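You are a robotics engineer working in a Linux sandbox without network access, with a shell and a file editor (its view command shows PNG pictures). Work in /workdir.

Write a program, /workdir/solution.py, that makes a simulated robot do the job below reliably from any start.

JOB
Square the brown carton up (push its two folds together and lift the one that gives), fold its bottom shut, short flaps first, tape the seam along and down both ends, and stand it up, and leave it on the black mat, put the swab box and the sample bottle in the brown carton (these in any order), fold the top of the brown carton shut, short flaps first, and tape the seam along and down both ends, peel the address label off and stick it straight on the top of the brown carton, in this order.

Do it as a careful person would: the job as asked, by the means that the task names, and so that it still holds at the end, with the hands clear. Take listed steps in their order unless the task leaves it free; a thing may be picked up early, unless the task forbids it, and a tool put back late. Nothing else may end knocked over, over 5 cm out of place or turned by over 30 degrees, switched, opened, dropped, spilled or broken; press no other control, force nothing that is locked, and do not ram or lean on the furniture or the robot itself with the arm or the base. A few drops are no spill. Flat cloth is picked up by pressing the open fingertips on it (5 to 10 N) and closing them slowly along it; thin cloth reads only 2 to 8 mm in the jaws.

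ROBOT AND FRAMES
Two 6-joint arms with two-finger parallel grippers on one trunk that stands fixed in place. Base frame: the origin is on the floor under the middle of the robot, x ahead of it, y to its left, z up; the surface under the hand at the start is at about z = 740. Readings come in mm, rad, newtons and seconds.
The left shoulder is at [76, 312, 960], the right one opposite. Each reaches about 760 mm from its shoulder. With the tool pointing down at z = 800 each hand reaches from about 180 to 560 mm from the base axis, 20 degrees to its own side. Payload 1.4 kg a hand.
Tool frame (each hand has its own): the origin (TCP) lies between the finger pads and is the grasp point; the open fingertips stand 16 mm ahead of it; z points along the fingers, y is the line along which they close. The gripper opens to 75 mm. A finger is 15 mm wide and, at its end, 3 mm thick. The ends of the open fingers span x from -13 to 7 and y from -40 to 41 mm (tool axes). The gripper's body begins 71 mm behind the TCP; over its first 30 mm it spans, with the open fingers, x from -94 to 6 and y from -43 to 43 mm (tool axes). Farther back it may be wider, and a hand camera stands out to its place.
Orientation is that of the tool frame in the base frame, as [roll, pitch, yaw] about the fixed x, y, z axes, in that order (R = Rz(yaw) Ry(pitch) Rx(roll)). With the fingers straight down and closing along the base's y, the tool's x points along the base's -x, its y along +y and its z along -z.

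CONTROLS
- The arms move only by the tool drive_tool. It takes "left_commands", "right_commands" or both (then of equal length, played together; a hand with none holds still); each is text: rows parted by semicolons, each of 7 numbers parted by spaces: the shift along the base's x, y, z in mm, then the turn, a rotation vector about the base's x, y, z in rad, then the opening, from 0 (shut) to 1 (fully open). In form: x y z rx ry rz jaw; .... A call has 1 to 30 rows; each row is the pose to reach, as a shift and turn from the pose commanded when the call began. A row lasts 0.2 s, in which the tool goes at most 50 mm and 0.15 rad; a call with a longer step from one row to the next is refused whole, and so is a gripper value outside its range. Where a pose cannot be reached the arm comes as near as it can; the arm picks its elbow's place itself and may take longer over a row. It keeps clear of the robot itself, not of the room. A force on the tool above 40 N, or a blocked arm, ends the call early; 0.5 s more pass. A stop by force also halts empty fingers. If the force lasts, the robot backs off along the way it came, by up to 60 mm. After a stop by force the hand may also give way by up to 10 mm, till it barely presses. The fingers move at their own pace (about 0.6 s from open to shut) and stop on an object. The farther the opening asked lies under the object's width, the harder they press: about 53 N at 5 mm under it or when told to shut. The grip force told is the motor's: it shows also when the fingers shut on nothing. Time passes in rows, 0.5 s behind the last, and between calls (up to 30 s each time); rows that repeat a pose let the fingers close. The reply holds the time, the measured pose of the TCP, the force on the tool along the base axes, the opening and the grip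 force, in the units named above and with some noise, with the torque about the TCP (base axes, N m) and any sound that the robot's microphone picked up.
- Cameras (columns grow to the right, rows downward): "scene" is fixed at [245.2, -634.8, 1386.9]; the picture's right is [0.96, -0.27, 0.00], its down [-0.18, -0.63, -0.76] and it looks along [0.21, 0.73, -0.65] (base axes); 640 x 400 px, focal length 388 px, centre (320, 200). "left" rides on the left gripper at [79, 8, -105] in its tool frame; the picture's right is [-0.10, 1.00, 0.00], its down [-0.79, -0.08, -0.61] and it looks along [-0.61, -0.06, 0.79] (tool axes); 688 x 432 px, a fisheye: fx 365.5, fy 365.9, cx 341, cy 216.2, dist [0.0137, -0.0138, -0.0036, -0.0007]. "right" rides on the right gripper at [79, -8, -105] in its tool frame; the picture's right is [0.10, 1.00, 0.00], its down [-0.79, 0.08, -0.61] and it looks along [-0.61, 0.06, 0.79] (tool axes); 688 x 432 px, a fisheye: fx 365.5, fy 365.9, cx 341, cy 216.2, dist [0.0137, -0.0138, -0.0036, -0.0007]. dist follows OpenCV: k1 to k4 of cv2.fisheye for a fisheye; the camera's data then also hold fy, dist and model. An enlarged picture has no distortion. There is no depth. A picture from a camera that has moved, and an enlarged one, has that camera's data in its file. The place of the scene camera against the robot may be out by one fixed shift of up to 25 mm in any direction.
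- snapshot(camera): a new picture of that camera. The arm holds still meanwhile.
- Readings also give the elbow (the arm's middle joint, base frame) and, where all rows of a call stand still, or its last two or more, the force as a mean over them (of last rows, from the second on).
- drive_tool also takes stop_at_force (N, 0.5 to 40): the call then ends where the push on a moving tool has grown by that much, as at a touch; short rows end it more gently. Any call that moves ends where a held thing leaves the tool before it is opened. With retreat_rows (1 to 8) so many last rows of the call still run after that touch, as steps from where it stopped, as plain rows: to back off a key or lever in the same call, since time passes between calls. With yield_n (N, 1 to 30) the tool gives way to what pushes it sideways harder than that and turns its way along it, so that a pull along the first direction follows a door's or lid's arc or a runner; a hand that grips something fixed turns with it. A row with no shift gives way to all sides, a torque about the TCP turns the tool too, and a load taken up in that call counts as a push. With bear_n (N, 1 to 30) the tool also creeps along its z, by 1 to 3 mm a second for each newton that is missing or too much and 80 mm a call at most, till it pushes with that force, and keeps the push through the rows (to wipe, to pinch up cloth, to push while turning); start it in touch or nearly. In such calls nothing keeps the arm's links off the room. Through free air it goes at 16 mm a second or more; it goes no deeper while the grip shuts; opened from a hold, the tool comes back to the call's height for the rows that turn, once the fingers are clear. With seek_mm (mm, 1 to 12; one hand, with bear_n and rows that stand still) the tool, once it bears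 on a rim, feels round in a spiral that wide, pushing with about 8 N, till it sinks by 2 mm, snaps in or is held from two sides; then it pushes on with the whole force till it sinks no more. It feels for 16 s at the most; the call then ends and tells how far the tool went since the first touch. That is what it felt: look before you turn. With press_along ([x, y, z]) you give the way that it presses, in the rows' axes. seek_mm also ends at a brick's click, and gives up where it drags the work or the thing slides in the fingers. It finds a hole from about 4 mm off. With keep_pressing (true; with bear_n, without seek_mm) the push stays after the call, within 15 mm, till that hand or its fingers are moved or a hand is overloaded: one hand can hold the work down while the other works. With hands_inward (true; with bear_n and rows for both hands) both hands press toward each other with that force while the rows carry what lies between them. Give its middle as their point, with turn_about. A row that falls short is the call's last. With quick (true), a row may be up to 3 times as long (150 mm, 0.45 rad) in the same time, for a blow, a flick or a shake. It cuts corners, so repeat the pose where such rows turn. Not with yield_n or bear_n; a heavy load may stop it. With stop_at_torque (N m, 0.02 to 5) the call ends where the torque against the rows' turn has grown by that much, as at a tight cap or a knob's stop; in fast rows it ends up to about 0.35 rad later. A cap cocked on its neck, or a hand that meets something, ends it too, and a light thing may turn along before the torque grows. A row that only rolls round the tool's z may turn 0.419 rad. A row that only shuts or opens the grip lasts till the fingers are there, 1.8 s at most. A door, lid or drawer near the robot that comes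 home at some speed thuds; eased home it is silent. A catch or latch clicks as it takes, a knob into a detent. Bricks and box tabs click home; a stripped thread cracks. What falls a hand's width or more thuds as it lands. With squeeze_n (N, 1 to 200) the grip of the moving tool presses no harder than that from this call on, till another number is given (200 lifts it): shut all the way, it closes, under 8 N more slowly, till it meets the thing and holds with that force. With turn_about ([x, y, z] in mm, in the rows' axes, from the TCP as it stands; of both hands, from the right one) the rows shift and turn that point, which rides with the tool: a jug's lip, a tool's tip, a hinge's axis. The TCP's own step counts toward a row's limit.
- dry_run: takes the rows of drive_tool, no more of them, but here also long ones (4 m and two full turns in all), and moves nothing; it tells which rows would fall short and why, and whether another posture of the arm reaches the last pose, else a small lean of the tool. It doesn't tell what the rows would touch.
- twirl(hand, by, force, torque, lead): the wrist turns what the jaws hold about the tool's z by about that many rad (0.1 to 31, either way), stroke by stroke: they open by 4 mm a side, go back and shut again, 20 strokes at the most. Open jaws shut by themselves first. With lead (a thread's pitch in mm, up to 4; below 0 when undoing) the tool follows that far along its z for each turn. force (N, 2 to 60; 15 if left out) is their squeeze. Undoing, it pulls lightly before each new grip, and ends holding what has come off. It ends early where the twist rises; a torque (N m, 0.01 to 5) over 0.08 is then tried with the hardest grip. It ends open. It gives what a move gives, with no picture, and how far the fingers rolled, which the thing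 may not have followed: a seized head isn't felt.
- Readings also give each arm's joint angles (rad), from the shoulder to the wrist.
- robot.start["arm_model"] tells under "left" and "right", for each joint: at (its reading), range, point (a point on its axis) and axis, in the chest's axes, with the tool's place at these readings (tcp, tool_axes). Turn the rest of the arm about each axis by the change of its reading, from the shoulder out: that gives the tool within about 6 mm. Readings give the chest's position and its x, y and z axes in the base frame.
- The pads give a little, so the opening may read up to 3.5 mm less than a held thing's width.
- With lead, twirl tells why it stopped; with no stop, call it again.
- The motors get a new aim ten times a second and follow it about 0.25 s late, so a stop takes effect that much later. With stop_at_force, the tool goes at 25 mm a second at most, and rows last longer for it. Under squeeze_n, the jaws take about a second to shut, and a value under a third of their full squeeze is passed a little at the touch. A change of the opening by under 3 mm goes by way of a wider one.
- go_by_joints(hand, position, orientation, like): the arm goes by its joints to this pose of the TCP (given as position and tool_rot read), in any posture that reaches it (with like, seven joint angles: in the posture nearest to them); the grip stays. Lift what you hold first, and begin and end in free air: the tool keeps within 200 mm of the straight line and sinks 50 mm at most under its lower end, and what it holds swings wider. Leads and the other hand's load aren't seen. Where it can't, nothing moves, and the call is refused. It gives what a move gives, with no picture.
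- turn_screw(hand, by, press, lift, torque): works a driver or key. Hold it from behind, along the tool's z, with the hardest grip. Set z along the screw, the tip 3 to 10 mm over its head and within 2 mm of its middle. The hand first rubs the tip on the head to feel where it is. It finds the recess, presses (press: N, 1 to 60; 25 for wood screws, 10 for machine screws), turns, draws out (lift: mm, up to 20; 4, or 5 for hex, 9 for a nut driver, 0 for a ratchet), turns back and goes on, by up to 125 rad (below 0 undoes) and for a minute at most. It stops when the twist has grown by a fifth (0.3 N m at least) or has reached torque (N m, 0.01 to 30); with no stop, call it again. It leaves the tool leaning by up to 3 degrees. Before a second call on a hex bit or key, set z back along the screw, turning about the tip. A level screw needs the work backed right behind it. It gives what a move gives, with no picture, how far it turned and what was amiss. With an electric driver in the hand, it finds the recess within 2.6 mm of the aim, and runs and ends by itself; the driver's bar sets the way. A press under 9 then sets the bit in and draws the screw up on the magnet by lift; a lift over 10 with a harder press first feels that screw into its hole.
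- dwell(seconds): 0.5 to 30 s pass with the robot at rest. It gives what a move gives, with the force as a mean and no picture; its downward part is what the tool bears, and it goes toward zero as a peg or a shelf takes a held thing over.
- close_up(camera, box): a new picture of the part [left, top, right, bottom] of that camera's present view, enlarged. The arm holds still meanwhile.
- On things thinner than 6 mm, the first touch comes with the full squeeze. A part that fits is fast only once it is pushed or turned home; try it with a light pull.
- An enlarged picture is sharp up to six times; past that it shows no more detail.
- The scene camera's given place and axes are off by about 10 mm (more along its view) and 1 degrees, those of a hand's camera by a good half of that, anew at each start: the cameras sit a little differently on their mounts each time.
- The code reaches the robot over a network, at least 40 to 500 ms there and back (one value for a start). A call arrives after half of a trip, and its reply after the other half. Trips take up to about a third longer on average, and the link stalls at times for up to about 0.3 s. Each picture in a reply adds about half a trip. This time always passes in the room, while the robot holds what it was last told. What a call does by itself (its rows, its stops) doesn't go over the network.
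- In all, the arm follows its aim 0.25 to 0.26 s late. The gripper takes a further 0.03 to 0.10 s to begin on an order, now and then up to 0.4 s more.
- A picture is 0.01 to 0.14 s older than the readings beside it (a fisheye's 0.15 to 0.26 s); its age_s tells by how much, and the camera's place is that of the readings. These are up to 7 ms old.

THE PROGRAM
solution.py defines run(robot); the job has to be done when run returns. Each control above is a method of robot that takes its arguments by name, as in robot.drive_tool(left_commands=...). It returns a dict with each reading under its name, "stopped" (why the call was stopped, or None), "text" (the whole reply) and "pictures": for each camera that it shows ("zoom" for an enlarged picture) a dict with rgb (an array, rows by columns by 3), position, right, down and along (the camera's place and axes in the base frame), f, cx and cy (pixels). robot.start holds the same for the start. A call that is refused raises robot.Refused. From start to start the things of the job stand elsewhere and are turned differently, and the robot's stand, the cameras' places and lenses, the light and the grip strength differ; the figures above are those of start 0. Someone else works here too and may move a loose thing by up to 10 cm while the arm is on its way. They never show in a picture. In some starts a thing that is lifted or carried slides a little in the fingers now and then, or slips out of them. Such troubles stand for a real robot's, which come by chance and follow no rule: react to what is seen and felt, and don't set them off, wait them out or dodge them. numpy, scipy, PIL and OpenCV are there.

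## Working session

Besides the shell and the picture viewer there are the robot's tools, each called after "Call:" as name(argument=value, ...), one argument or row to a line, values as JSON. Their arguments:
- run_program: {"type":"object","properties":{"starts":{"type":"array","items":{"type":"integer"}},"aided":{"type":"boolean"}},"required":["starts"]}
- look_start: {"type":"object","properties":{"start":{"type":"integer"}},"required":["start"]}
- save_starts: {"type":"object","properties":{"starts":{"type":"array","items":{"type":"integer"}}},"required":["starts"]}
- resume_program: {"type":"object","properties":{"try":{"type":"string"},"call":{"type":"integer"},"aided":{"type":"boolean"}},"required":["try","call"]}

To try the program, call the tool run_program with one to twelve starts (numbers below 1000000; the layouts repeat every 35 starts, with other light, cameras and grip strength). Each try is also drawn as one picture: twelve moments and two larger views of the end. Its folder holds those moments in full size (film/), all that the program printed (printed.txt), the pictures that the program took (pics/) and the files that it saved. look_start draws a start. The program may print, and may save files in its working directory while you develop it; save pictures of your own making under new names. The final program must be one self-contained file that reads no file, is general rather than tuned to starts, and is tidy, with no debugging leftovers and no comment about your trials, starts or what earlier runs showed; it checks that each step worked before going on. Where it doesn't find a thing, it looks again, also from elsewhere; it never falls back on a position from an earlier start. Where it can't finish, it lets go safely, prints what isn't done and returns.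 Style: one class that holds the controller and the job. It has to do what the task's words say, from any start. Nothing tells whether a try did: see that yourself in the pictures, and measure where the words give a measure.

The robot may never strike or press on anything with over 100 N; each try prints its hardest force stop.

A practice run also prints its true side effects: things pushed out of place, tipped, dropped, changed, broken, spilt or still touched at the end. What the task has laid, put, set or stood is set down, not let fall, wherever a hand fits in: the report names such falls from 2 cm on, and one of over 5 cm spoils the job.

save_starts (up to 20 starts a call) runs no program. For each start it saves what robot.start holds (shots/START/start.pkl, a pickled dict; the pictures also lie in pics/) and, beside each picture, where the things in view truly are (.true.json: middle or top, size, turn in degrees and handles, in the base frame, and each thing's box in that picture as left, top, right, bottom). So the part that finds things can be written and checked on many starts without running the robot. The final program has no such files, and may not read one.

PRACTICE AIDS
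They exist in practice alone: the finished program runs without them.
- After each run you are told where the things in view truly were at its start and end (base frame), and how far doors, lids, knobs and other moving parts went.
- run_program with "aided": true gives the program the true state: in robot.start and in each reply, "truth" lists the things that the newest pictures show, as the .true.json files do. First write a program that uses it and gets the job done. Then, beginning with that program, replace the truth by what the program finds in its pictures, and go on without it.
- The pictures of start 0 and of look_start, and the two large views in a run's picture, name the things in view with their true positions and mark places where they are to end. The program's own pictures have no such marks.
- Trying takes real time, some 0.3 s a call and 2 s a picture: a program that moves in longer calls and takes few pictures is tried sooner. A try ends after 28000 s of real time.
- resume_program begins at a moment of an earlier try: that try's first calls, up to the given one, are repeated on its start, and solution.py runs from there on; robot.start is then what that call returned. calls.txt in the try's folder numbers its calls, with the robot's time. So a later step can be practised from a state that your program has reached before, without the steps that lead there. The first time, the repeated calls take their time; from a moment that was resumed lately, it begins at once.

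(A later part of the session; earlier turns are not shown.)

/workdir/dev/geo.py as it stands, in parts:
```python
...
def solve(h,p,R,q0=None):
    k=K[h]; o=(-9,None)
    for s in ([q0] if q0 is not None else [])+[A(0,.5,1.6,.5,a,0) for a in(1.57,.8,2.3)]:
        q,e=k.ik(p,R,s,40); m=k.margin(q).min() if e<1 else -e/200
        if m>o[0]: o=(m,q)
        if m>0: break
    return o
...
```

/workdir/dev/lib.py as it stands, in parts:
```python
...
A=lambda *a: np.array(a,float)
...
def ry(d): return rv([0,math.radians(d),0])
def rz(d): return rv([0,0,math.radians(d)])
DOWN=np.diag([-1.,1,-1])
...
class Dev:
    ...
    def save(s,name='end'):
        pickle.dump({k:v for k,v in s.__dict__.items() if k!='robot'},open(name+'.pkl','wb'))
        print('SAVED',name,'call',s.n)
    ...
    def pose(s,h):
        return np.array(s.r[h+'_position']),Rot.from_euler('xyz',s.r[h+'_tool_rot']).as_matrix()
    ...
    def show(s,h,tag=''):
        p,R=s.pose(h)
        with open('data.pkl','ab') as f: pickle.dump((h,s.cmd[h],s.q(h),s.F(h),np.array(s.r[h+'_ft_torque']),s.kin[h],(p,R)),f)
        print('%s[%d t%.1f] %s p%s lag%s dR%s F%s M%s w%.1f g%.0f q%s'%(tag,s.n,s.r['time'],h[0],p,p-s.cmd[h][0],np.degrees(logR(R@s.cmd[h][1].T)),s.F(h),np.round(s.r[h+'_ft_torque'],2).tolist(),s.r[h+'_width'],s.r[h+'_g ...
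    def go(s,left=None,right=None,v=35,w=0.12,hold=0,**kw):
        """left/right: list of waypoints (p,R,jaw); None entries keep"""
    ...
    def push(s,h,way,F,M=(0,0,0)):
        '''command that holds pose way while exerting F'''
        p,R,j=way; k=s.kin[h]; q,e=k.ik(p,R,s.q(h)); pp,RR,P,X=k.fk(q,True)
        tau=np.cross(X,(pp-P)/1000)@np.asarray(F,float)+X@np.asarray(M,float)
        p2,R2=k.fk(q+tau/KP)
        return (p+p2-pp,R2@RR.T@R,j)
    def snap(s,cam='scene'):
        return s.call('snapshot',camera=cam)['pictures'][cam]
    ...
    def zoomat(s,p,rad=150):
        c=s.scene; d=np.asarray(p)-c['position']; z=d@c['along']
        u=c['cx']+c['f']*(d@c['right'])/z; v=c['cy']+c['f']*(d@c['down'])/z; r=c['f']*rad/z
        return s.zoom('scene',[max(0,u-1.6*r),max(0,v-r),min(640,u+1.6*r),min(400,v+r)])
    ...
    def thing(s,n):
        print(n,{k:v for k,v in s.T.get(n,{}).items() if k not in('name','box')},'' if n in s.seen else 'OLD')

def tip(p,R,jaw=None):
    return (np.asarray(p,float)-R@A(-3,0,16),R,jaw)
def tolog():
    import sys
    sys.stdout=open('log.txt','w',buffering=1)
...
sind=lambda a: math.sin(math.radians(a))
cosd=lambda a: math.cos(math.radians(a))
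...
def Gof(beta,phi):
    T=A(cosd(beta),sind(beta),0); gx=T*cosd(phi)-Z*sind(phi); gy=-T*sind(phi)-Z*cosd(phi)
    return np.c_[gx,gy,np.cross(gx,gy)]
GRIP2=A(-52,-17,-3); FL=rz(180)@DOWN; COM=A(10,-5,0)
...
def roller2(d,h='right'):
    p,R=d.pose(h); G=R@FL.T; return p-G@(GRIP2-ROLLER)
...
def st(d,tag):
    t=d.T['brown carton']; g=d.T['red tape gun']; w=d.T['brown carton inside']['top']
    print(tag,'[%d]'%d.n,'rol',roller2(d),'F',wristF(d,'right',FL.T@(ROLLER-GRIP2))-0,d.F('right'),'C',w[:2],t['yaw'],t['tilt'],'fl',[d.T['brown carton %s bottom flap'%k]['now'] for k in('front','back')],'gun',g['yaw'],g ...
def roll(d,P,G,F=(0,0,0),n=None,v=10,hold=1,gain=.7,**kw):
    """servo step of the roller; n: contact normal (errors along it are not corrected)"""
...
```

```bash
cd /workdir; K=2 C=2 S=1 ./last
```

```text
/workdir/runs/035_start3
near [113] rol [ 415.7 -148.3  864.4] F [ 3.3  2.7 -5.1] [ 0.6 -0.3 -2.3] C [413.0, -21.0] -90.0 90 fl [90.7, 89.7] gun 87.0 91
near [114] rol [ 415.9 -141.6  865.1] F [ 5.4  4.5 -7.4] [ 0.8 -0.5 -3.2] C [413.0, -21.0] -90.0 90 fl [90.7, 89.7] gun 87.0 91
press 0 [115] rol [ 416.  -138.   863.9] F [ 6.   5.  -8.9] [-1.7 -1.1 -3.8] C [413.0, -21.0] -90.0 90 fl [90.7, 89.7] gun 87.0 91
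up [116] rol [ 416.6 -137.8  881.1] F [  7.2   6.3 -11.1] [ 1.3 -0.4 -5.9] C [413.0, -21.0] -90.0 90 fl [90.7, 89.7] gun 87.0 91
SAVED stuck call 116
up [117] rol [ 420.6 -138.2  900.2] F [ 4.6  3.8 -7.7] [ 0.4 -0.4 -4.2] C [413.0, -21.0] -90.0 90 fl [90.7, 89.7] gun 85.0 92
up [118] rol [ 417.3 -137.4  912.9] F [  9.3   7.2 -12.3] [ 0.4 -1.  -5.8] C [413.0, -21.0] -90.0 90 fl [90.7, 89.7] gun 84.0 92
edge [119] rol [ 418.5 -126.5  931.7] F [ 6.3  6.3 -9.8] [-0.1  0.2 -5.6] C [413.0, -21.0] -90.0 90 fl [90.7, 89.7] gun 83.0 93
edge [120] rol [ 413.9 -122.6  926.9] F [ 3.5  3.3 -5.4] [ 0.  0. -3.] C [413.0, -21.0] -90.0 90 fl [90.7, 89.9] gun 85.0 93
edge [121] rol [ 413.4 -120.1  926.4] F [ 5.   5.  -6.5] [-1.2 -0.4 -2.7] C [413.0, -21.0] -90.0 90 fl [90.7, 90.2] gun 86.0 93
edge [122] rol [ 415.4 -119.8  925.9] F [ 5.4  5.8 -6.8] [-1.7 -0.1 -2.8] C [413.0, -21.0] -90.0 90 fl [90.7, 90.2] gun 86.0 93
   [123] heard: rip
top [123] rol [ 416.2 -114.4  920.6] F [4.3 4.  2.2] [-1.4 -1.1  6.1] C [412.0, -21.0] -90.0 90 fl [91.1, 90.6] gun 84.0 94
   [124] heard: rip
top [124] rol [417.3 -93.7 920.5] F [6.8 4.7 0.4] [ 0.2 -2.   5.2] C [412.0, -21.0] -90.0 90 fl [91.1, 90.6] gun 84.0 93
   [125] heard: rip
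top [125] rol [417.  -71.3 920.7] F [ 6.6  4.7 -0. ] [-0.3 -1.5  4.4] C [412.0, -21.0] -90.0 90 fl [91.0, 90.6] gun 84.0 93
SAVED ontop call 127
```

View /workdir/view/a.png

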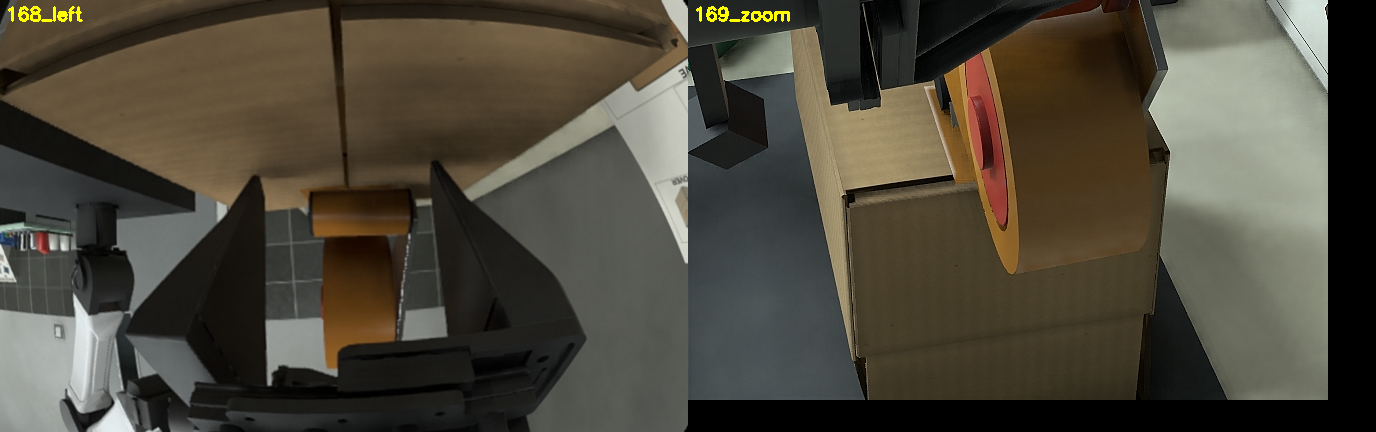

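```bash
cd /workdir; cat > dev/s5.py <<'E'
from geo import *
for C,beta in((A(414,-21,916),90),(A(414,-21,916),105),(A(414,-21,916),120),(A(414,-21,846),90),(A(414,-21,846),105),(A(414,-21,846),120)):
  T=A(cosd(beta),sind(beta),0); print(C,beta)
  for s,dz in((-116,-50),(-103,12),(0,12),(103,12),(116,-50)):
    o=[]
    for phi in(30,45,60,75,90,105,120,135,150,165,180):
        G=Gof(beta,phi); P=C+T*s+Z*dz
        o.append('%5.2f'%max(-1,solve('right',P+G@(GRIP2-ROLLER),G@FL,A(.3,.2,2.2,-.8,1.5,0))[0]))
    print('  ',s,dz,' '.join(o))
E
cd dev; python3 s5.py
```

```text
[414. -21. 916.] 90
   -116 -50 -0.32  0.10  0.20  0.33  0.46  0.59  0.61  0.52  0.46  0.40  0.28
   -103 12  0.13  0.25  0.41  0.55  0.69  0.71  0.59  0.50  0.45  0.41  0.40
   0 12  0.14  0.31  0.50  0.71  0.62  0.52  0.44  0.39  0.35  0.33  0.32
   103 12  0.32  0.50  0.65  0.55  0.47  0.40  0.35  0.31 -0.02 -0.12 -0.16
   116 -50 -0.07  0.31  0.57  0.53  0.45  0.39  0.34  0.31 -0.03 -0.15 -0.24
[414. -21. 916.] 105
   -116 -50  0.06  0.32  0.45  0.48  0.52  0.57  0.62  0.59  0.43  0.27  0.12
   -103 12  0.37  0.53  0.59  0.66  0.73  0.78  0.82  0.82  0.70  0.52  0.33
   0 12  0.34  0.44  0.57  0.70  0.83  0.85  0.72  0.63  0.57  0.53  0.49
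   103 12  0.34  0.49  0.67  0.86  0.76  0.64  0.56  0.50  0.46  0.43  0.42
   116 -50 -0.06  0.31  0.54  0.72  0.73  0.62  0.54  0.49  0.44  0.42  0.41
[414. -21. 916.] 120
   -116 -50  0.30  0.45  0.59  0.71  0.67  0.63  0.60  0.57  0.37  0.15 -0.07
   -103 12  0.50  0.69  0.86  0.86  0.84  0.81  0.78  0.73  0.67  0.44  0.20
   0 12  0.40  0.65  0.70  0.76  0.82  0.86  0.90  0.87  0.72  0.54  0.37
   103 12  0.36  0.55  0.66  0.79  0.91  0.93  0.80  0.70  0.64  0.60  0.49
   116 -50  0.03  0.32  0.52  0.63  0.76  0.81  0.77  0.68  0.62  0.58  0.49
[414. -21. 846.] 90
   -116 -50 -1.00 -0.59  0.05  0.15  0.28  0.43  0.39  0.34  0.27  0.21  0.15
   -103 12 -0.46  0.08  0.19  0.32  0.46  0.60  0.59  0.50  0.45  0.41  0.31
   0 12 -0.47  0.15  0.31  0.51  0.62  0.52  0.44  0.39  0.35  0.33  0.32
   103 12 -0.18  0.26  0.52  0.55  0.47  0.40  0.35  0.31  0.29 -0.11 -0.19
   116 -50 -0.68 -0.10  0.23  0.45  0.45  0.39  0.34  0.31 -0.02 -0.16 -0.28
[414. -21. 846.] 105
   -116 -50 -0.36 -0.09  0.14  0.33  0.36  0.42  0.37  0.26  0.15  0.05 -0.05
   -103 12  0.00  0.26  0.42  0.45  0.51  0.57  0.63  0.56  0.41  0.27  0.13
   0 12 -0.16  0.24  0.39  0.50  0.63  0.76  0.72  0.63  0.57  0.50  0.41
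   103 12 -0.15  0.25  0.51  0.68  0.76  0.64  0.56  0.50  0.46  0.43  0.42
   116 -50 -0.71 -0.15  0.19  0.39  0.52  0.60  0.54  0.49  0.44  0.42  0.38
[414. -21. 846.] 120
   -116 -50  0.09  0.19  0.29  0.39  0.45  0.44  0.36  0.21  0.04 -0.16 -0.35
   -103 12  0.25  0.40  0.55  0.67  0.64  0.61  0.58  0.53  0.34  0.13 -0.07
   0 12  0.09  0.31  0.52  0.57  0.61  0.66  0.69  0.58  0.44  0.30  0.17
   103 12 -0.01  0.27  0.50  0.60  0.72  0.77  0.74  0.68  0.61  0.53  0.44
   116 -50 -0.48 -0.10  0.18  0.36  0.47  0.51  0.51  0.49  0.46  0.43  0.39
```

```bash
cd /workdir; sed -i "s/,'F',wristF(d,'right',FL.T@(ROLLER-GRIP2))-0,d.F('right')/,'F',d.F('right')/" dev/lib.py; cat > solution.py <<'E'
import sys; sys.path.insert(0,'/workdir/dev')
from geo import *
def run(robot):
    tolog()
    d=Dev(robot,'/workdir/runs/033_start3/hang.pkl')
    C=A(414,-21,916); G=Gof(90,62); E=C[1]-103.5; Y=A(0,1,0); X=414
    RH=rz(-90)@ry(-45)@DOWN
    d.go(left=d.push('left',tip(C+A(2,0,0),RH,.9),(0,0,-25)),v=5)
    roll(d,(X,E-25,865),G); st(d,'near')
    for F in(1,2,3,4,5,6):
        roll(d,(X,E-12.5,862),G,(0,F,0),Y,v=5,hold=3); st(d,'press %d'%F)
        r=roll(d,(X,E-12.5,880),G,(0,F,0),Y,v=5); st(d,'up')
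        if 'heard: rip' in r['text']: break
    d.save('stuck')
    for z in(895,910):
        roll(d,(X,E-12.5,z),G,(0,F,1),Y,v=5); st(d,'up')
    for a in(30,60):
        n=A(0,-cosd(a),sind(a)); t=A(0,sind(a),cosd(a))
        roll(d,A(X,E,914)+n*12.5,G,-n*F+t*2,n,v=5); st(d,'edge')
    for y,f in ((5,3),(20,6),(40,10),(60,12)):
        roll(d,(X,E+y,926),G,(0,2,-f),Z,v=7); st(d,'top')
    d.zoomat((X,E,890),90)
    d.save('ontop')
    d.go(left=[tip(C+A(0,0,25),RH,.9)],v=8); st(d,'let go')
    d.go(left=[tip(C+A(0,150,80),RH,.9),tip(A(280,260,960),rz(-70)@ry(-30)@DOWN,.9)]); st(d,'away')
    for y,phi in ((90,75),(120,88),(150,100),(175,110),(195,115)):
        roll(d,(X,E+y,926),Gof(90,phi),(0,2,-10),Z,v=10); st(d,'top')
    d.snap('left'); d.zoomat((X,0,890),120)
    d.save('farend')
E
```

```text
(no output)
```

Call:
resume_program(
  try="runs/033_start3",
  call=111,
  aided=true,
)

```text
start 3: the program ran to its end; ended at 394 s after 30 calls; force stops 0; side effects: tape gun is still touched; picture: runs/036_start3/film.png
truly, at the start (base frame, mm): brown carton middle [380.0, 70.0, 744.0], turned -90.0 degrees; black mat top [385.0, 0.0, 742.0], turned -90.0 degrees; swab box middle [307.0, 259.0, 760.0], turned 50.0 degrees; brown carton inside top [335.0, 70.0, 815.0], turned -90.0 degrees; sample bottle middle [425.0, 329.0, 777.0], turned 29.0 degrees; address label middle [540.0, 275.0, 815.0], turned -90.0 degrees; brown carton back bottom flap middle [294.0, -70.0, 753.0], turned to 0.0 degrees (shut 90.0, open 0.0); brown carton front bottom flap middle [294.0, 70.0, 744.0], turned to 0.0 degrees (shut 90.0, open 0.0); brown carton right bottom flap middle [298.0, -100.0, 746.0], turned to -0.0 degrees (shut 90.0, open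 0.0); brown carton left bottom flap middle [298.0, 100.0, 750.0], turned to 0.0 degrees (shut 90.0, open 0.0); brown carton back wall middle [380.0, -70.0, 753.0], turned to 178.0 degrees (shut 90.0, open 0.0); brown carton right wall middle [380.0, -100.0, 746.0], turned to 2.0 degrees (shut 90.0, open 0.0); brown carton left wall middle [380.0, 100.0, 750.0], turned to 2.0 degrees (shut 90.0, open 0.0); brown carton back top flap middle [466.0, -70.0, 753.0], turned to 0.0 degrees (shut 90.0, open 0.0); brown carton left top flap middle [462.0, 100.0, 750.0], turned to 0.0 degrees (shut 90.0, open 0.0); brown carton right top flap middle [462.0, -100.0, 746.0], turned to -0.0 degrees (shut 90.0, open 0.0)
truly, at the end (base frame, mm): brown carton middle [344.0, 191.0, 874.0], turned -110.0 degrees; black mat top [385.0, 0.0, 742.0], turned -90.0 degrees; swab box middle [307.0, 261.0, 760.0], turned 49.0 degrees; sample bottle middle [425.0, 329.0, 777.0], turned 29.0 degrees; address label middle [540.0, 275.0, 815.0], turned -90.0 degrees; red tape gun middle [409.0, 76.0, 1053.0], turned -100.0 degrees; brown carton front bottom flap middle [379.0, 186.0, 925.0], turned to 90.3 degrees (shut 90.0, open 0.0); brown carton right bottom flap middle [390.0, 109.0, 927.0], turned to 97.7 degrees (shut 90.0, open 0.0); brown carton back bottom flap middle [446.0, 159.0, 927.0], turned to 89.2 degrees (shut 90.0, open 0.0); brown carton left bottom flap middle [435.0, 233.0, 908.0], turned to 97.0 degrees (shut 90.0, open 0.0); brown carton left wall middle [446.0, 259.0, 860.0], turned to 89.0 degrees (shut 90.0, open 0.0); brown carton right wall middle [376.0, 70.0, 891.0], turned to 89.0 degrees (shut 90.0, open 0.0); brown carton front top flap middle [344.0,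 176.0, 789.0], turned to 6.3 degrees (shut 90.0, open 0.0); brown carton back wall middle [478.0, 139.0, 877.0], turned to 91.0 degrees (shut 90.0, open 0.0); brown carton left top flap middle [443.0, 246.0, 779.0], turned to 1.0 degrees (shut 90.0, open 0.0); brown carton right top flap middle [372.0, 57.0, 810.0], turned to -1.4 degrees (shut 90.0, open 0.0)
truly, parts that move: brown carton back bottom flap turns from 90 (shut) to 0 (open) degrees: 0 at the start, 0 to 89.3 on the way, 89.2 at the end; brown carton front bottom flap turns from 90 (shut) to 0 (open) degrees: 0 at the start, 0 to 90.8 on the way, 90.3 at the end; brown carton right bottom flap turns from 90 (shut) to 0 (open) degrees: -0 at the start, -0 to 99.1 on the way, 97.7 at the end; brown carton left bottom flap turns from 90 (shut) to 0 (open) degrees: 0 at the start, 0 to 97.5 on the way, 97 at the end; brown carton back wall turns from 90 (shut) to 0 (open) degrees: 178 at the start, 90.5 to 178 on the way, 91 at the end; brown carton right wall turns from 90 (shut) to 0 (open) degrees: 2 at the start, 2 to 89.5 on the way, 89 at the end; brown carton left wall turns from 90 (shut) to 0 (open) degrees: 2 at the start, 2 to 89.5 on the way, 89 at the end; brown carton back top flap turns from 90 (shut) to 0 (open) degrees: 0 at the start, -1.6 to 0 on the way, -1.1 at the end
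```

```bash
cd /workdir; K=3 C=2 S=1 ./last
```

```text
/workdir/runs/036_start3
near [113] rol [ 413.6 -148.1  864.9] F [ 0.2 -0.4 -2.3] C [414.0, -21.0] -90.0 90 fl [90.7, 88.5] gun 87.0 91
press 1 [114] rol [ 415.5 -136.8  861.8] F [-0.6 -2.7 -2. ] C [414.0, -21.0] -90.0 90 fl [90.7, 88.6] gun 86.0 91
up [115] rol [ 414.8 -136.7  878.3] F [ 0.  -1.9 -5.3] C [414.0, -21.0] -90.0 90 fl [90.7, 88.6] gun 86.0 91
press 2 [116] rol [ 414.3 -136.   864.4] F [-0.2 -1.7 -1.6] C [414.0, -21.0] -90.0 90 fl [90.7, 88.6] gun 86.0 91
up [117] rol [ 412.  -136.1  878.8] F [ 0.6 -1.8 -6.3] C [414.0, -21.0] -90.0 90 fl [90.7, 88.6] gun 87.0 91
press 3 [118] rol [ 414.  -135.1  865. ] F [-0.1 -3.8 -1.3] C [414.0, -21.0] -90.0 90 fl [90.7, 88.6] gun 86.0 91
up [119] rol [ 412.4 -135.6  878. ] F [ 0.2 -1.  -6.1] C [414.0, -21.0] -90.0 90 fl [90.7, 88.6] gun 87.0 91
   [120] heard: rip
press 4 [120] rol [ 416.1 -134.6  863.5] F [-0.9 -4.8 -2.5] C [414.0, -21.0] -90.0 90 fl [90.7, 88.6] gun 86.0 91
up [121] rol [ 413.2 -134.6  876.8] F [-1.1 -3.1 -8.4] C [414.0, -21.0] -90.0 90 fl [90.7, 88.6] gun 87.0 90
press 5 [122] rol [ 415.3 -134.   866.6] F [-0.6 -3.7 -0.8] C [414.0, -21.0] -90.0 90 fl [90.7, 88.6] gun 86.0 91
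   [123] heard: rip
up [123] rol [ 411.2 -133.4  878.5] F [ 0.  -4.7 -5.8] C [414.0, -21.0] -90.0 90 fl [90.7, 88.6] gun 87.0 90
SAVED stuck call 123
   [124] heard: rip
up [124] rol [ 416.4 -133.   898.3] F [-2.1 -3.6 -5.7] C [414.0, -21.0] -90.0 90 fl [90.7, 88.6] gun 86.0 91
up [125] rol [ 415.5 -132.7  912.3] F [ 0.1 -7.1 -6.1] C [414.0, -21.0] -90.0 90 fl [90.7, 88.6] gun 86.0 91
   [126] heard: rip
edge [126] rol [ 413.4 -127.   922.5] F [ 0.3 -3.9 -2.5] C [414.0, -21.0] -90.0 90 fl [90.7, 88.7] gun 86.0 92
edge [127] rol [ 414.1 -127.9  920.5] F [-1.8 -6.  -1.8] C [414.0, -21.0] -90.0 90 fl [90.7, 88.7] gun 85.0 92
top [128] rol [ 419.5 -127.9  920.4] F [-1.9 -5.  -0.2] C [414.0, -21.0] -90.0 90 fl [90.7, 88.7] gun 82.0 92
top [129] rol [ 424.  -127.   917.6] F [-2.5 -9.   5.3] C [415.0, -21.0] -90.0 90 fl [90.8, 88.7] gun 77.0 94
top [130] rol [ 427.3 -126.5  912. ] F [ -2.4 -13.8  12.6] C [421.0, -21.0] -90.0 90 fl [90.8, 88.7] gun 66.0 95
top [131] rol [415.1 -73.9 909.6] F [  1.  -12.6  15.2] C [406.0, 33.0] -89.0 88 fl [90.8, 89.3] gun 70.0 94
SAVED ontop call 132
   [133] heard: snap
let go [133] rol [347.7 -76.2 837.6] F [ 0.3 -0.1 -2.9] C [410.0, 62.0] -95.0 90 fl [90.4, 89.3] gun 129.0 81
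away [134] rol [347.  -76.1 837.3] F [-0.1 -0.5 -3.3] C [410.0, 62.0] -95.0 90 fl [90.4, 89.3] gun 129.0 81
top [135] rol [364.1 -18.4 870. ] F [-1.3 -2.6 -4.2] C [414.0, 93.0] -99.0 90 fl [90.4, 89.3] gun 142.0 85
top [136] rol [406.9  21.1 886. ] F [-1.3 -2.4 -4.4] C [428.0, 137.0] -96.0 90 fl [90.4, 89.3] gun -133.0 86
top [137] rol [418.3  35.7 893. ] F [-1.8 -4.3 -3.8] C [428.0, 137.0] -106.0 90 fl [90.4, 89.2] gun -101.0 88
top [138] rol [415.8  37.6 901.4] F [-3.  -8.9 -2.1] C [428.0, 137.0] -108.0 90 fl [90.3, 89.2] gun -98.0 88
top [139] rol [408.9  45.4 910.1] F [ -2.8 -10.5  -0.9] C [428.0, 137.0] -110.0 89 fl [90.3, 89.2] gun -100.0 88
SAVED farend call 141
```

View /workdir/view/a.png

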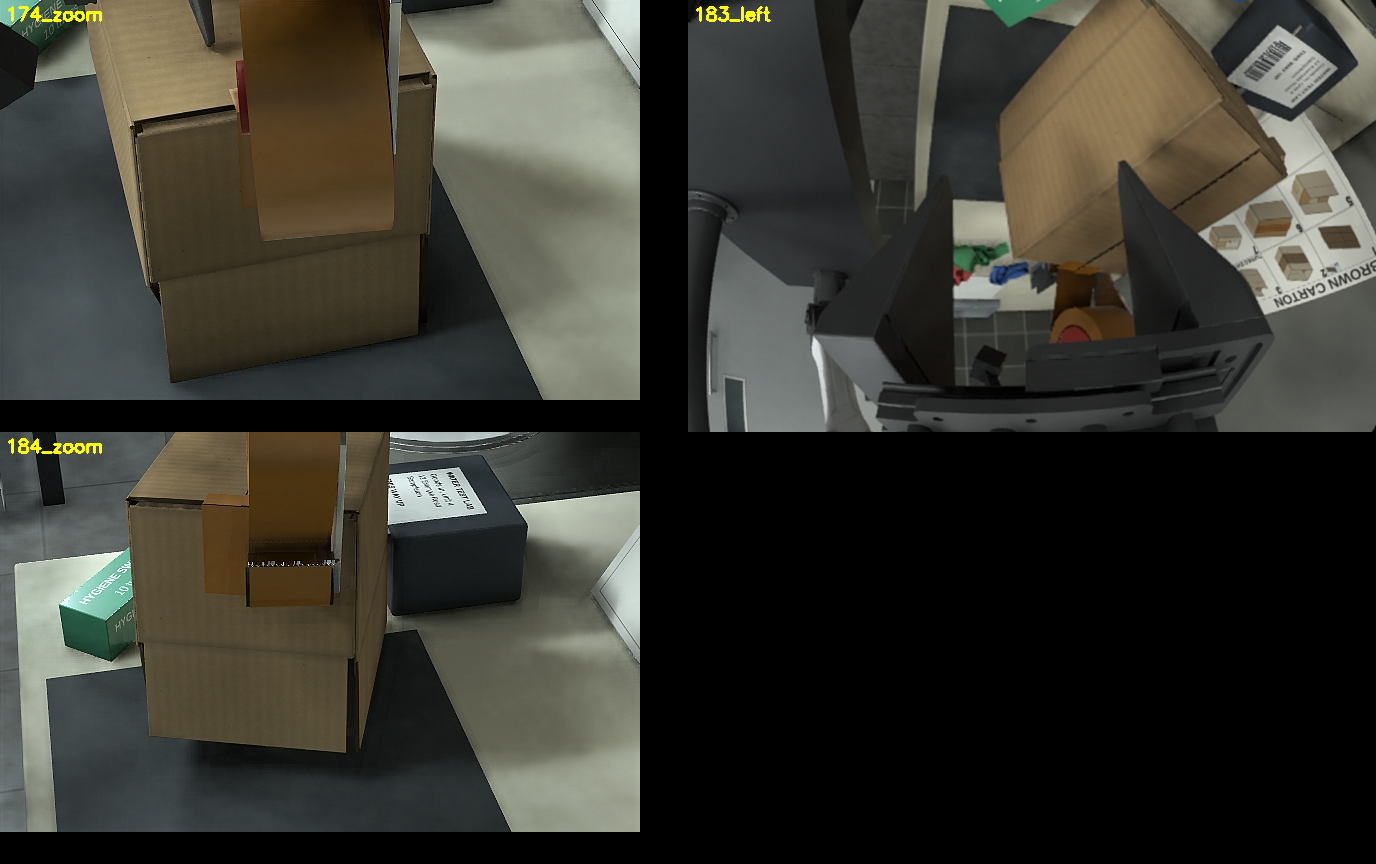

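```bash
cd /workdir
cat > solution.py <<'E'
import sys; sys.path.insert(0,'/workdir/dev')
from geo import *
def run(robot):
    tolog()
    d=Dev(robot,'/workdir/runs/036_start3/stuck.pkl')
    C=A(414,-21,916); G=Gof(90,62); E=C[1]-103.5; Y=A(0,1,0); X=414; E2=E+207
    RH=rz(-90)@ry(-45)@DOWN
    roll(d,(X,E-12.5,903),G,(0,5,1),Y,v=5); st(d,'up')
    roll(d,(X,E-12.5,915),G,(0,0,2),Y,v=5); st(d,'up')
    roll(d,(X,E-10,935),G,(0,0,2),v=5); st(d,'up')
    roll(d,(X,E+18,935),G,(0,2,0),v=5); st(d,'over')
    for y,f in ((22,5),(45,6)):
        roll(d,(X,E+y,924),G,(0,2,-f),Z,v=7); st(d,'top')
    d.save('ontop')
    d.go(left=[tip(C+A(0,0,25),RH,.9)],v=8); st(d,'let go')
    d.go(left=[tip(C+A(0,150,80),RH,.9),tip(A(280,260,960),rz(-70)@ry(-30)@DOWN,.9)]); st(d,'away')
    for y,phi in ((75,75),(105,90),(135,105),(165,120),(190,130)):
        roll(d,(X,E+y,924),Gof(90,phi),(0,2,-7),Z,v=10); st(d,'top')
    d.snap('left')
    d.save('farend')
    G=Gof(90,136)
    roll(d,(X,E+195,928),G,(0,2,0),v=7); st(d,'light')
    roll(d,(X,E2+18,928),G,(0,2,0),v=7); st(d,'past')
    for z in(915,900,885,870,855):
        roll(d,(X,E2+18,z),G,(0,0,-2),v=7); st(d,'down')
    d.snap('left')
    d.save('down')
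E
```

```text
(no output)
```

Call:
resume_program(
  try="runs/036_start3",
  call=123,
  aided=true,
)

```text
start 3: the program crashed; ended at 396 s after 16 calls; force stops 0; side effects: tape gun is still touched; picture: runs/037_start3/film.png
truly, at the start (base frame, mm): brown carton middle [380.0, 70.0, 744.0], turned -90.0 degrees; black mat top [385.0, 0.0, 742.0], turned -90.0 degrees; swab box middle [307.0, 259.0, 760.0], turned 50.0 degrees; brown carton inside top [335.0, 70.0, 815.0], turned -90.0 degrees; sample bottle middle [425.0, 329.0, 777.0], turned 29.0 degrees; address label middle [540.0, 275.0, 815.0], turned -90.0 degrees; brown carton back bottom flap middle [294.0, -70.0, 753.0], turned to 0.0 degrees (shut 90.0, open 0.0); brown carton front bottom flap middle [294.0, 70.0, 744.0], turned to 0.0 degrees (shut 90.0, open 0.0); brown carton right bottom flap middle [298.0, -100.0, 746.0], turned to -0.0 degrees (shut 90.0, open 0.0); brown carton left bottom flap middle [298.0, 100.0, 750.0], turned to 0.0 degrees (shut 90.0, open 0.0); brown carton back wall middle [380.0, -70.0, 753.0], turned to 178.0 degrees (shut 90.0, open 0.0); brown carton right wall middle [380.0, -100.0, 746.0], turned to 2.0 degrees (shut 90.0, open 0.0); brown carton left wall middle [380.0, 100.0, 750.0], turned to 2.0 degrees (shut 90.0, open 0.0); brown carton back top flap middle [466.0, -70.0, 753.0], turned to 0.0 degrees (shut 90.0, open 0.0); brown carton left top flap middle [462.0, 100.0, 750.0], turned to 0.0 degrees (shut 90.0, open 0.0); brown carton right top flap middle [462.0, -100.0, 746.0], turned to -0.0 degrees (shut 90.0, open 0.0)
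truly, at the end (base frame, mm): brown carton middle [342.0, -20.0, 863.0], turned -90.0 degrees; swab box middle [307.0, 261.0, 760.0], turned 49.0 degrees; brown carton inside top [414.0, -21.0, 908.0], turned -90.0 degrees; sample bottle middle [425.0, 329.0, 777.0], turned 29.0 degrees; address label middle [540.0, 275.0, 815.0], turned -90.0 degrees; red tape gun middle [395.0, 124.0, 1059.0], turned -88.0 degrees; brown carton left bottom flap middle [413.0, 45.0, 904.0], turned to 99.0 degrees (shut 90.0, open 0.0); brown carton left wall middle [414.0, 80.0, 863.0], turned to 88.7 degrees (shut 90.0, open 0.0); brown carton front bottom flap middle [378.0, -20.0, 913.0], turned to 90.8 degrees (shut 90.0, open 0.0); brown carton back bottom flap middle [450.0, -24.0, 914.0], turned to 90.1 degrees (shut 90.0, open 0.0); brown carton left top flap middle [415.0, 79.0, 781.0], turned to 1.0 degrees (shut 90.0, open 0.0); brown carton back wall middle [486.0, -24.0, 864.0], turned to 91.3 degrees (shut 90.0, open 0.0); brown carton right bottom flap middle [414.0, -89.0, 905.0], turned to 97.8 degrees (shut 90.0, open 0.0); label feeder middle [566.0, 275.0, 777.0], turned -90.0 degrees; brown carton front top flap middle [348.0, -20.0, 777.0], turned to 8.1 degrees (shut 90.0, open 0.0); brown carton right wall middle [414.0, -124.0, 863.0], turned to 88.7 degrees (shut 90.0, open 0.0)
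truly, parts that move: brown carton back bottom flap turns from 90 (shut) to 0 (open) degrees: 0 at the start, 0 to 90.2 on the way, 90.1 at the end; brown carton front bottom flap turns from 90 (shut) to 0 (open) degrees: 0 at the start, 0 to 90.8 on the way, 90.8 at the end; brown carton right bottom flap turns from 90 (shut) to 0 (open) degrees: -0 at the start, -0 to 97.9 on the way, 97.8 at the end; brown carton left bottom flap turns from 90 (shut) to 0 (open) degrees: 0 at the start, 0 to 99.2 on the way, 99 at the end; brown carton back wall turns from 90 (shut) to 0 (open) degrees: 178 at the start, 91.3 to 178 on the way, 91.3 at the end; brown carton right wall turns from 90 (shut) to 0 (open) degrees: 2 at the start, 2 to 88.7 on the way, 88.7 at the end; brown carton left wall turns from 90 (shut) to 0 (open) degrees: 2 at the start, 2 to 88.7 on the way, 88.7 at the end; brown carton back top flap turns from 90 (shut) to 0 (open) degrees: 0 at the start, -2.9 to 0 on the way, -0.9 at the end
Traceback (most recent call last):
  File "solution.py", line 23, in run
    roll(d,(X,E2+18,928),G,(0,2,0),v=7); st(d,'past')
    ~~~~^^^^^^^^^^^^^^^^^^^^^^^^^^^^^^^
  File "/workdir/dev/lib.py", line 223, in roll
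    r=d.go(right=gunway(d,P+b,G,F),v=v,hold=hold,**kw)
  File "/workdir/dev/lib.py", line 121, in go
    if r['stopped']=='reach' and getattr(s,'strict',1): raise RuntimeError('reach')
                                                        ^^^^^^^^^^^^^^^^^^^^^^^^^^^
RuntimeError: reach
```

```bash
cd /workdir; K=2 C=2 S=1 ./last
```

```text
/workdir/runs/037_start3
   [124] heard: rip
up [124] rol [ 416.7 -133.3  907.1] F [ 0.1 -6.5 -7.3] C [414.0, -21.0] -90.0 90 fl [90.7, 88.6] gun 86.0 91
up [125] rol [ 421.6 -130.5  926.2] F [-0.7 -0.3 -5.9] C [414.0, -21.0] -90.0 90 fl [90.7, 88.6] gun 83.0 94
up [126] rol [ 416.1 -127.5  938.4] F [ 0.3 -0.6 -4.3] C [414.0, -21.0] -90.0 90 fl [90.7, 88.7] gun 83.0 94
over [127] rol [403.7 -96.5 930.2] F [-1.  -0.1 -2. ] C [414.0, -21.0] -90.0 90 fl [90.7, 88.7] gun 88.0 92
   [128] heard: rip
top [128] rol [412.4 -99.5 923.8] F [0.7 0.4 2.7] C [413.0, -21.0] -90.0 90 fl [90.8, 90.0] gun 87.0 93
   [129] heard: rip
top [129] rol [415.9 -82.4 923.4] F [-0.7 -0.9  0. ] C [413.0, -21.0] -90.0 90 fl [90.8, 90.1] gun 86.0 93
SAVED ontop call 129
let go [130] rol [415.9 -82.2 923.6] F [1.5 0.  0.1] C [413.0, -21.0] -90.0 90 fl [90.8, 90.1] gun 86.0 93
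away [131] rol [415.9 -82.3 923.5] F [ 0.9 -2.   1.7] C [414.0, -21.0] -90.0 90 fl [90.8, 90.2] gun 86.0 93
   [132] heard: rip
top [132] rol [414.8 -46.2 924. ] F [-2.1 -2.5  1.8] C [415.0, -21.0] -90.0 90 fl [90.8, 90.2] gun 83.0 92
   [133] heard: rip
top [133] rol [419.8  -6.5 925.9] F [ 0.2 -2.1  3.2] C [416.0, -21.0] -90.0 90 fl [90.8, 90.1] gun 64.0 93
   [134] heard: rip, rip
top [134] rol [419.5  24.3 927.2] F [-1.  -3.2  6.1] C [416.0, -21.0] -90.0 90 fl [90.8, 90.1] gun -60.0 94
   [135] heard: rip
top [135] rol [419.2  39.  927.3] F [ 0.3  0.1 12.6] C [415.0, -21.0] -90.0 90 fl [90.8, 90.1] gun -79.0 94
top [136] rol [414.8  47.4 925.2] F [-0.1 -3.  11.5] C [411.0, -20.0] -90.0 90 fl [90.8, 90.1] gun -84.0 93
SAVED farend call 137
   [138] heard: rip
light [138] rol [407.7  53.  927.6] F [-0.5 -3.3  2.3] C [411.0, -20.0] -90.0 90 fl [90.8, 90.1] gun -87.0 92
   [139] right hand out of reach, approached as far as the arm can: row 3 (row 3: the arm would meet the other arm; short by 9.0 mm and 0.0 rad)
```

View /workdir/view/a.png

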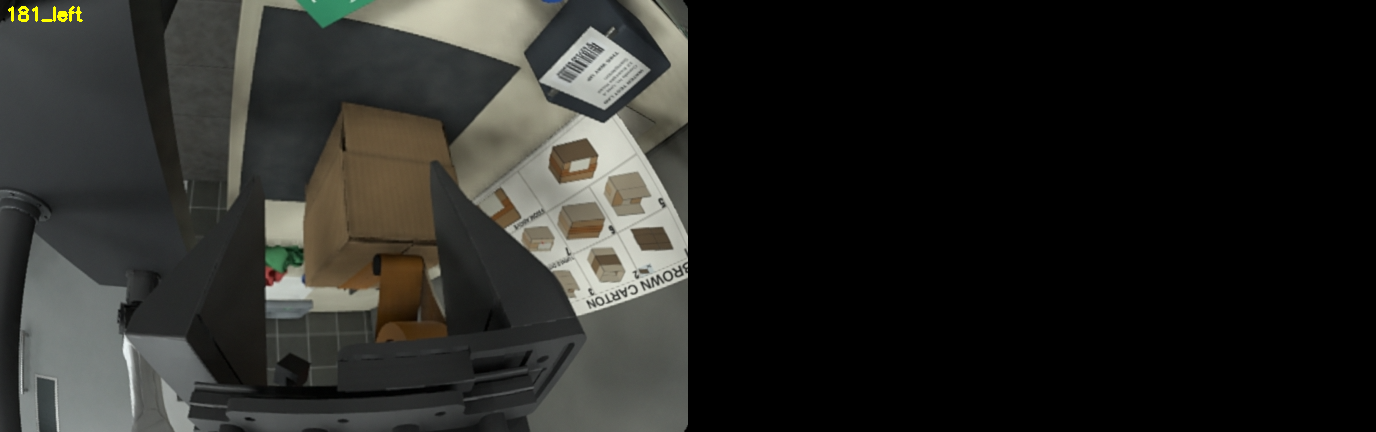

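```bash
cd /workdir; cat > solution.py <<'E'
import sys; sys.path.insert(0,'/workdir/dev')
from geo import *
def run(robot):
    tolog()
    d=Dev(robot,'/workdir/runs/037_start3/farend.pkl'); d.strict=0
    C=A(414,-21,916); G=Gof(90,62); E=C[1]-103.5; Y=A(0,1,0); X=414; E2=E+207
    d.go(left=[(A(230,470,960),rz(-45)@ry(-20)@DOWN,.9)]); st(d,'away'); d.show('right'); print(d.gb)
    G=Gof(90,136)
    roll(d,(X,E+195,930),G,(0,2,0),v=7); st(d,'light')
    roll(d,(X,E+195,930),G,(0,2,0),v=7); st(d,'light'); d.thing('red tape gun'); print(roller2(d)+d.pose('right')[1]@FL.T@-ROLLER)
    roll(d,(X,E2+18,928),G,(0,2,0),v=7); st(d,'past')
    d.save('past')
    for z in(915,900,885,870,855):
        roll(d,(X,E2+18,z),G,(0,0,-2),v=7); st(d,'down')
    d.snap('left')
    d.save('down')
    for phi in(125,115,105,95,85):
        r=roll(d,(X,E2+25,855),Gof(90,phi),(0,0,-2),v=7); st(d,'cut %d'%phi)
        if 'snap' in r['text']: break
    d.snap('left')
E
```

```text
(no output)
```

Call:
resume_program(
  try="runs/037_start3",
  call=137,
  aided=true,
)

```text
start 3: the program ran to its end; ended at 416 s after 15 calls; force stops 0; side effects: tape gun is still touched; picture: runs/038_start3/film.png
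truly, at the start (base frame, mm): brown carton middle [380.0, 70.0, 744.0], turned -90.0 degrees; black mat top [385.0, 0.0, 742.0], turned -90.0 degrees; swab box middle [307.0, 259.0, 760.0], turned 50.0 degrees; brown carton inside top [335.0, 70.0, 815.0], turned -90.0 degrees; sample bottle middle [425.0, 329.0, 777.0], turned 29.0 degrees; address label middle [540.0, 275.0, 815.0], turned -90.0 degrees; brown carton back bottom flap middle [294.0, -70.0, 753.0], turned to 0.0 degrees (shut 90.0, open 0.0); brown carton front bottom flap middle [294.0, 70.0, 744.0], turned to 0.0 degrees (shut 90.0, open 0.0); brown carton right bottom flap middle [298.0, -100.0, 746.0], turned to -0.0 degrees (shut 90.0, open 0.0); brown carton left bottom flap middle [298.0, 100.0, 750.0], turned to 0.0 degrees (shut 90.0, open 0.0); brown carton back wall middle [380.0, -70.0, 753.0], turned to 178.0 degrees (shut 90.0, open 0.0); brown carton right wall middle [380.0, -100.0, 746.0], turned to 2.0 degrees (shut 90.0, open 0.0); brown carton left wall middle [380.0, 100.0, 750.0], turned to 2.0 degrees (shut 90.0, open 0.0); brown carton back top flap middle [466.0, -70.0, 753.0], turned to 0.0 degrees (shut 90.0, open 0.0); brown carton left top flap middle [462.0, 100.0, 750.0], turned to 0.0 degrees (shut 90.0, open 0.0); brown carton right top flap middle [462.0, -100.0, 746.0], turned to -0.0 degrees (shut 90.0, open 0.0)
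truly, at the end (base frame, mm): brown carton middle [343.0, -75.0, 863.0], turned -88.0 degrees; swab box middle [307.0, 261.0, 760.0], turned 49.0 degrees; brown carton inside top [415.0, -72.0, 908.0], turned -88.0 degrees; sample bottle middle [425.0, 329.0, 777.0], turned 29.0 degrees; address label middle [540.0, 275.0, 815.0], turned -90.0 degrees; red tape gun middle [406.0, 68.0, 995.0], turned -84.0 degrees; brown carton front bottom flap middle [379.0, -73.0, 914.0], turned to 90.8 degrees (shut 90.0, open 0.0); brown carton back bottom flap middle [451.0, -73.0, 914.0], turned to 90.0 degrees (shut 90.0, open 0.0); brown carton back wall middle [487.0, -72.0, 863.0], turned to 91.3 degrees (shut 90.0, open 0.0); brown carton right bottom flap middle [418.0, -140.0, 905.0], turned to 97.6 degrees (shut 90.0, open 0.0); brown carton left top flap middle [411.0, 28.0, 781.0], turned to 1.0 degrees (shut 90.0, open 0.0); brown carton front top flap middle [346.0, -74.0, 777.0], turned to 5.0 degrees (shut 90.0, open 0.0); brown carton right wall middle [419.0, -175.0, 863.0], turned to 88.7 degrees (shut 90.0, open 0.0); brown carton back top flap middle [487.0, -72.0, 777.0], turned to 0.0 degrees (shut 90.0, open 0.0); label feeder middle [566.0, 275.0, 777.0], turned -90.0 degrees; brown carton right top flap middle [419.0, -175.0, 781.0], turned to 0.2 degrees (shut 90.0, open 0.0)
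truly, parts that move: brown carton back bottom flap turns from 90 (shut) to 0 (open) degrees: 0 at the start, 0 to 90.2 on the way, 90 at the end; brown carton front bottom flap turns from 90 (shut) to 0 (open) degrees: 0 at the start, 0 to 90.8 on the way, 90.8 at the end; brown carton right bottom flap turns from 90 (shut) to 0 (open) degrees: -0 at the start, -0 to 97.9 on the way, 97.6 at the end; brown carton left bottom flap turns from 90 (shut) to 0 (open) degrees: 0 at the start, 0 to 99.2 on the way, 99 at the end; brown carton back wall turns from 90 (shut) to 0 (open) degrees: 178 at the start, 91.3 to 178 on the way, 91.3 at the end; brown carton right wall turns from 90 (shut) to 0 (open) degrees: 2 at the start, 2 to 88.7 on the way, 88.7 at the end; brown carton left wall turns from 90 (shut) to 0 (open) degrees: 2 at the start, 2 to 88.7 on the way, 88.7 at the end; brown carton back top flap turns from 90 (shut) to 0 (open) degrees: 0 at the start, -2.9 to 0 on the way, 0 at the end
```

```bash
cd /workdir; K=2 C=2 S=1 ./last
```

```text
/workdir/runs/038_start3
away [138] rol [414.1  47.9 925.3] F [ 1.1 -3.4 11.2] C [411.0, -20.0] -90.0 90 fl [90.8, 90.1] gun -84.0 93
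[138 t394.0] r p[ 406.7  141.3 1097.2] lag[ 2.4 -0.9 14.8] dR[-7.  -1.1  1.8] F[ 1.1 -3.4 11.2] M[-1.32, -0.12, 0.2] w22.0 g53 q[1.2, 0.61, 1.42, -0.52, 2.71, -0.73]
[-13.4 -20.2 -10.8]
   [139] heard: rip
light [139] rol [407.2  54.2 927.9] F [-1.7 -5.7 -0.9] C [411.0, -20.0] -90.0 90 fl [90.8, 90.1] gun -87.0 92
light [140] rol [410.6  64.8 928.8] F [-0.2 -2.1  0.7] C [411.0, -20.0] -90.0 90 fl [90.8, 90.1] gun -88.0 92
red tape gun {'centre': [398.0, 128.0, 1060.0], 'size': [307.0, 125.0, 58.0], 'yaw': -88.0, 'tilt': 92, 'foot_top_z': [909.0, 1211.0], 'handles': [[396.0, 209.0, 1111.0]]} 
[ 407.1  131.4 1062.7]
   [141] heard: rip
past [141] rol [413.5 112.7 914. ] F [ -2.9 -11.   -4.9] C [411.0, -20.0] -90.0 90 fl [90.8, 90.0] gun -88.0 92
SAVED past call 141
down [142] rol [410.1  95.3 909.1] F [ 4.  11.3 -2.6] C [411.0, -20.0] -90.0 90 fl [90.8, 90.0] gun -90.0 91
down [143] rol [411.5  97.7 900.8] F [ 0.5  0.6 -3.1] C [411.0, -20.0] -90.0 90 fl [90.8, 90.0] gun -90.0 91
down [144] rol [412.5 100.2 884.4] F [-1.9 -5.4 -4.7] C [411.0, -20.0] -90.0 90 fl [90.8, 90.0] gun -90.0 91
down [145] rol [414.   99.2 870.4] F [-3.2 -5.6 -4.5] C [411.0, -20.0] -90.0 90 fl [90.8, 90.0] gun -90.0 91
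down [146] rol [413.6 100.8 855.3] F [-0.5 -0.4 -3.4] C [411.0, -20.0] -90.0 90 fl [90.8, 90.0] gun -90.0 91
SAVED down call 147
cut 125 [148] rol [413.2 105.6 854.2] F [ 0.9  4.  -6.8] C [411.0, -20.0] -90.0 90 fl [90.8, 90.0] gun -90.0 91
cut 115 [149] rol [415.4 107.2 856.6] F [ 0.7  2.2 -6.7] C [411.0, -20.0] -89.0 90 fl [90.8, 90.0] gun -89.0 91
cut 105 [150] rol [414.  102.8 857. ] F [ 2.1  3.2 -3.4] C [411.0, -20.0] -88.0 90 fl [90.8, 90.0] gun -88.0 91
   [151] heard: snap
cut 95 [151] rol [413.2 104.  852.9] F [ 0.5  3.6 -4.8] C [411.0, -20.0] -88.0 90 fl [90.8, 90.0] gun -84.0 91
```

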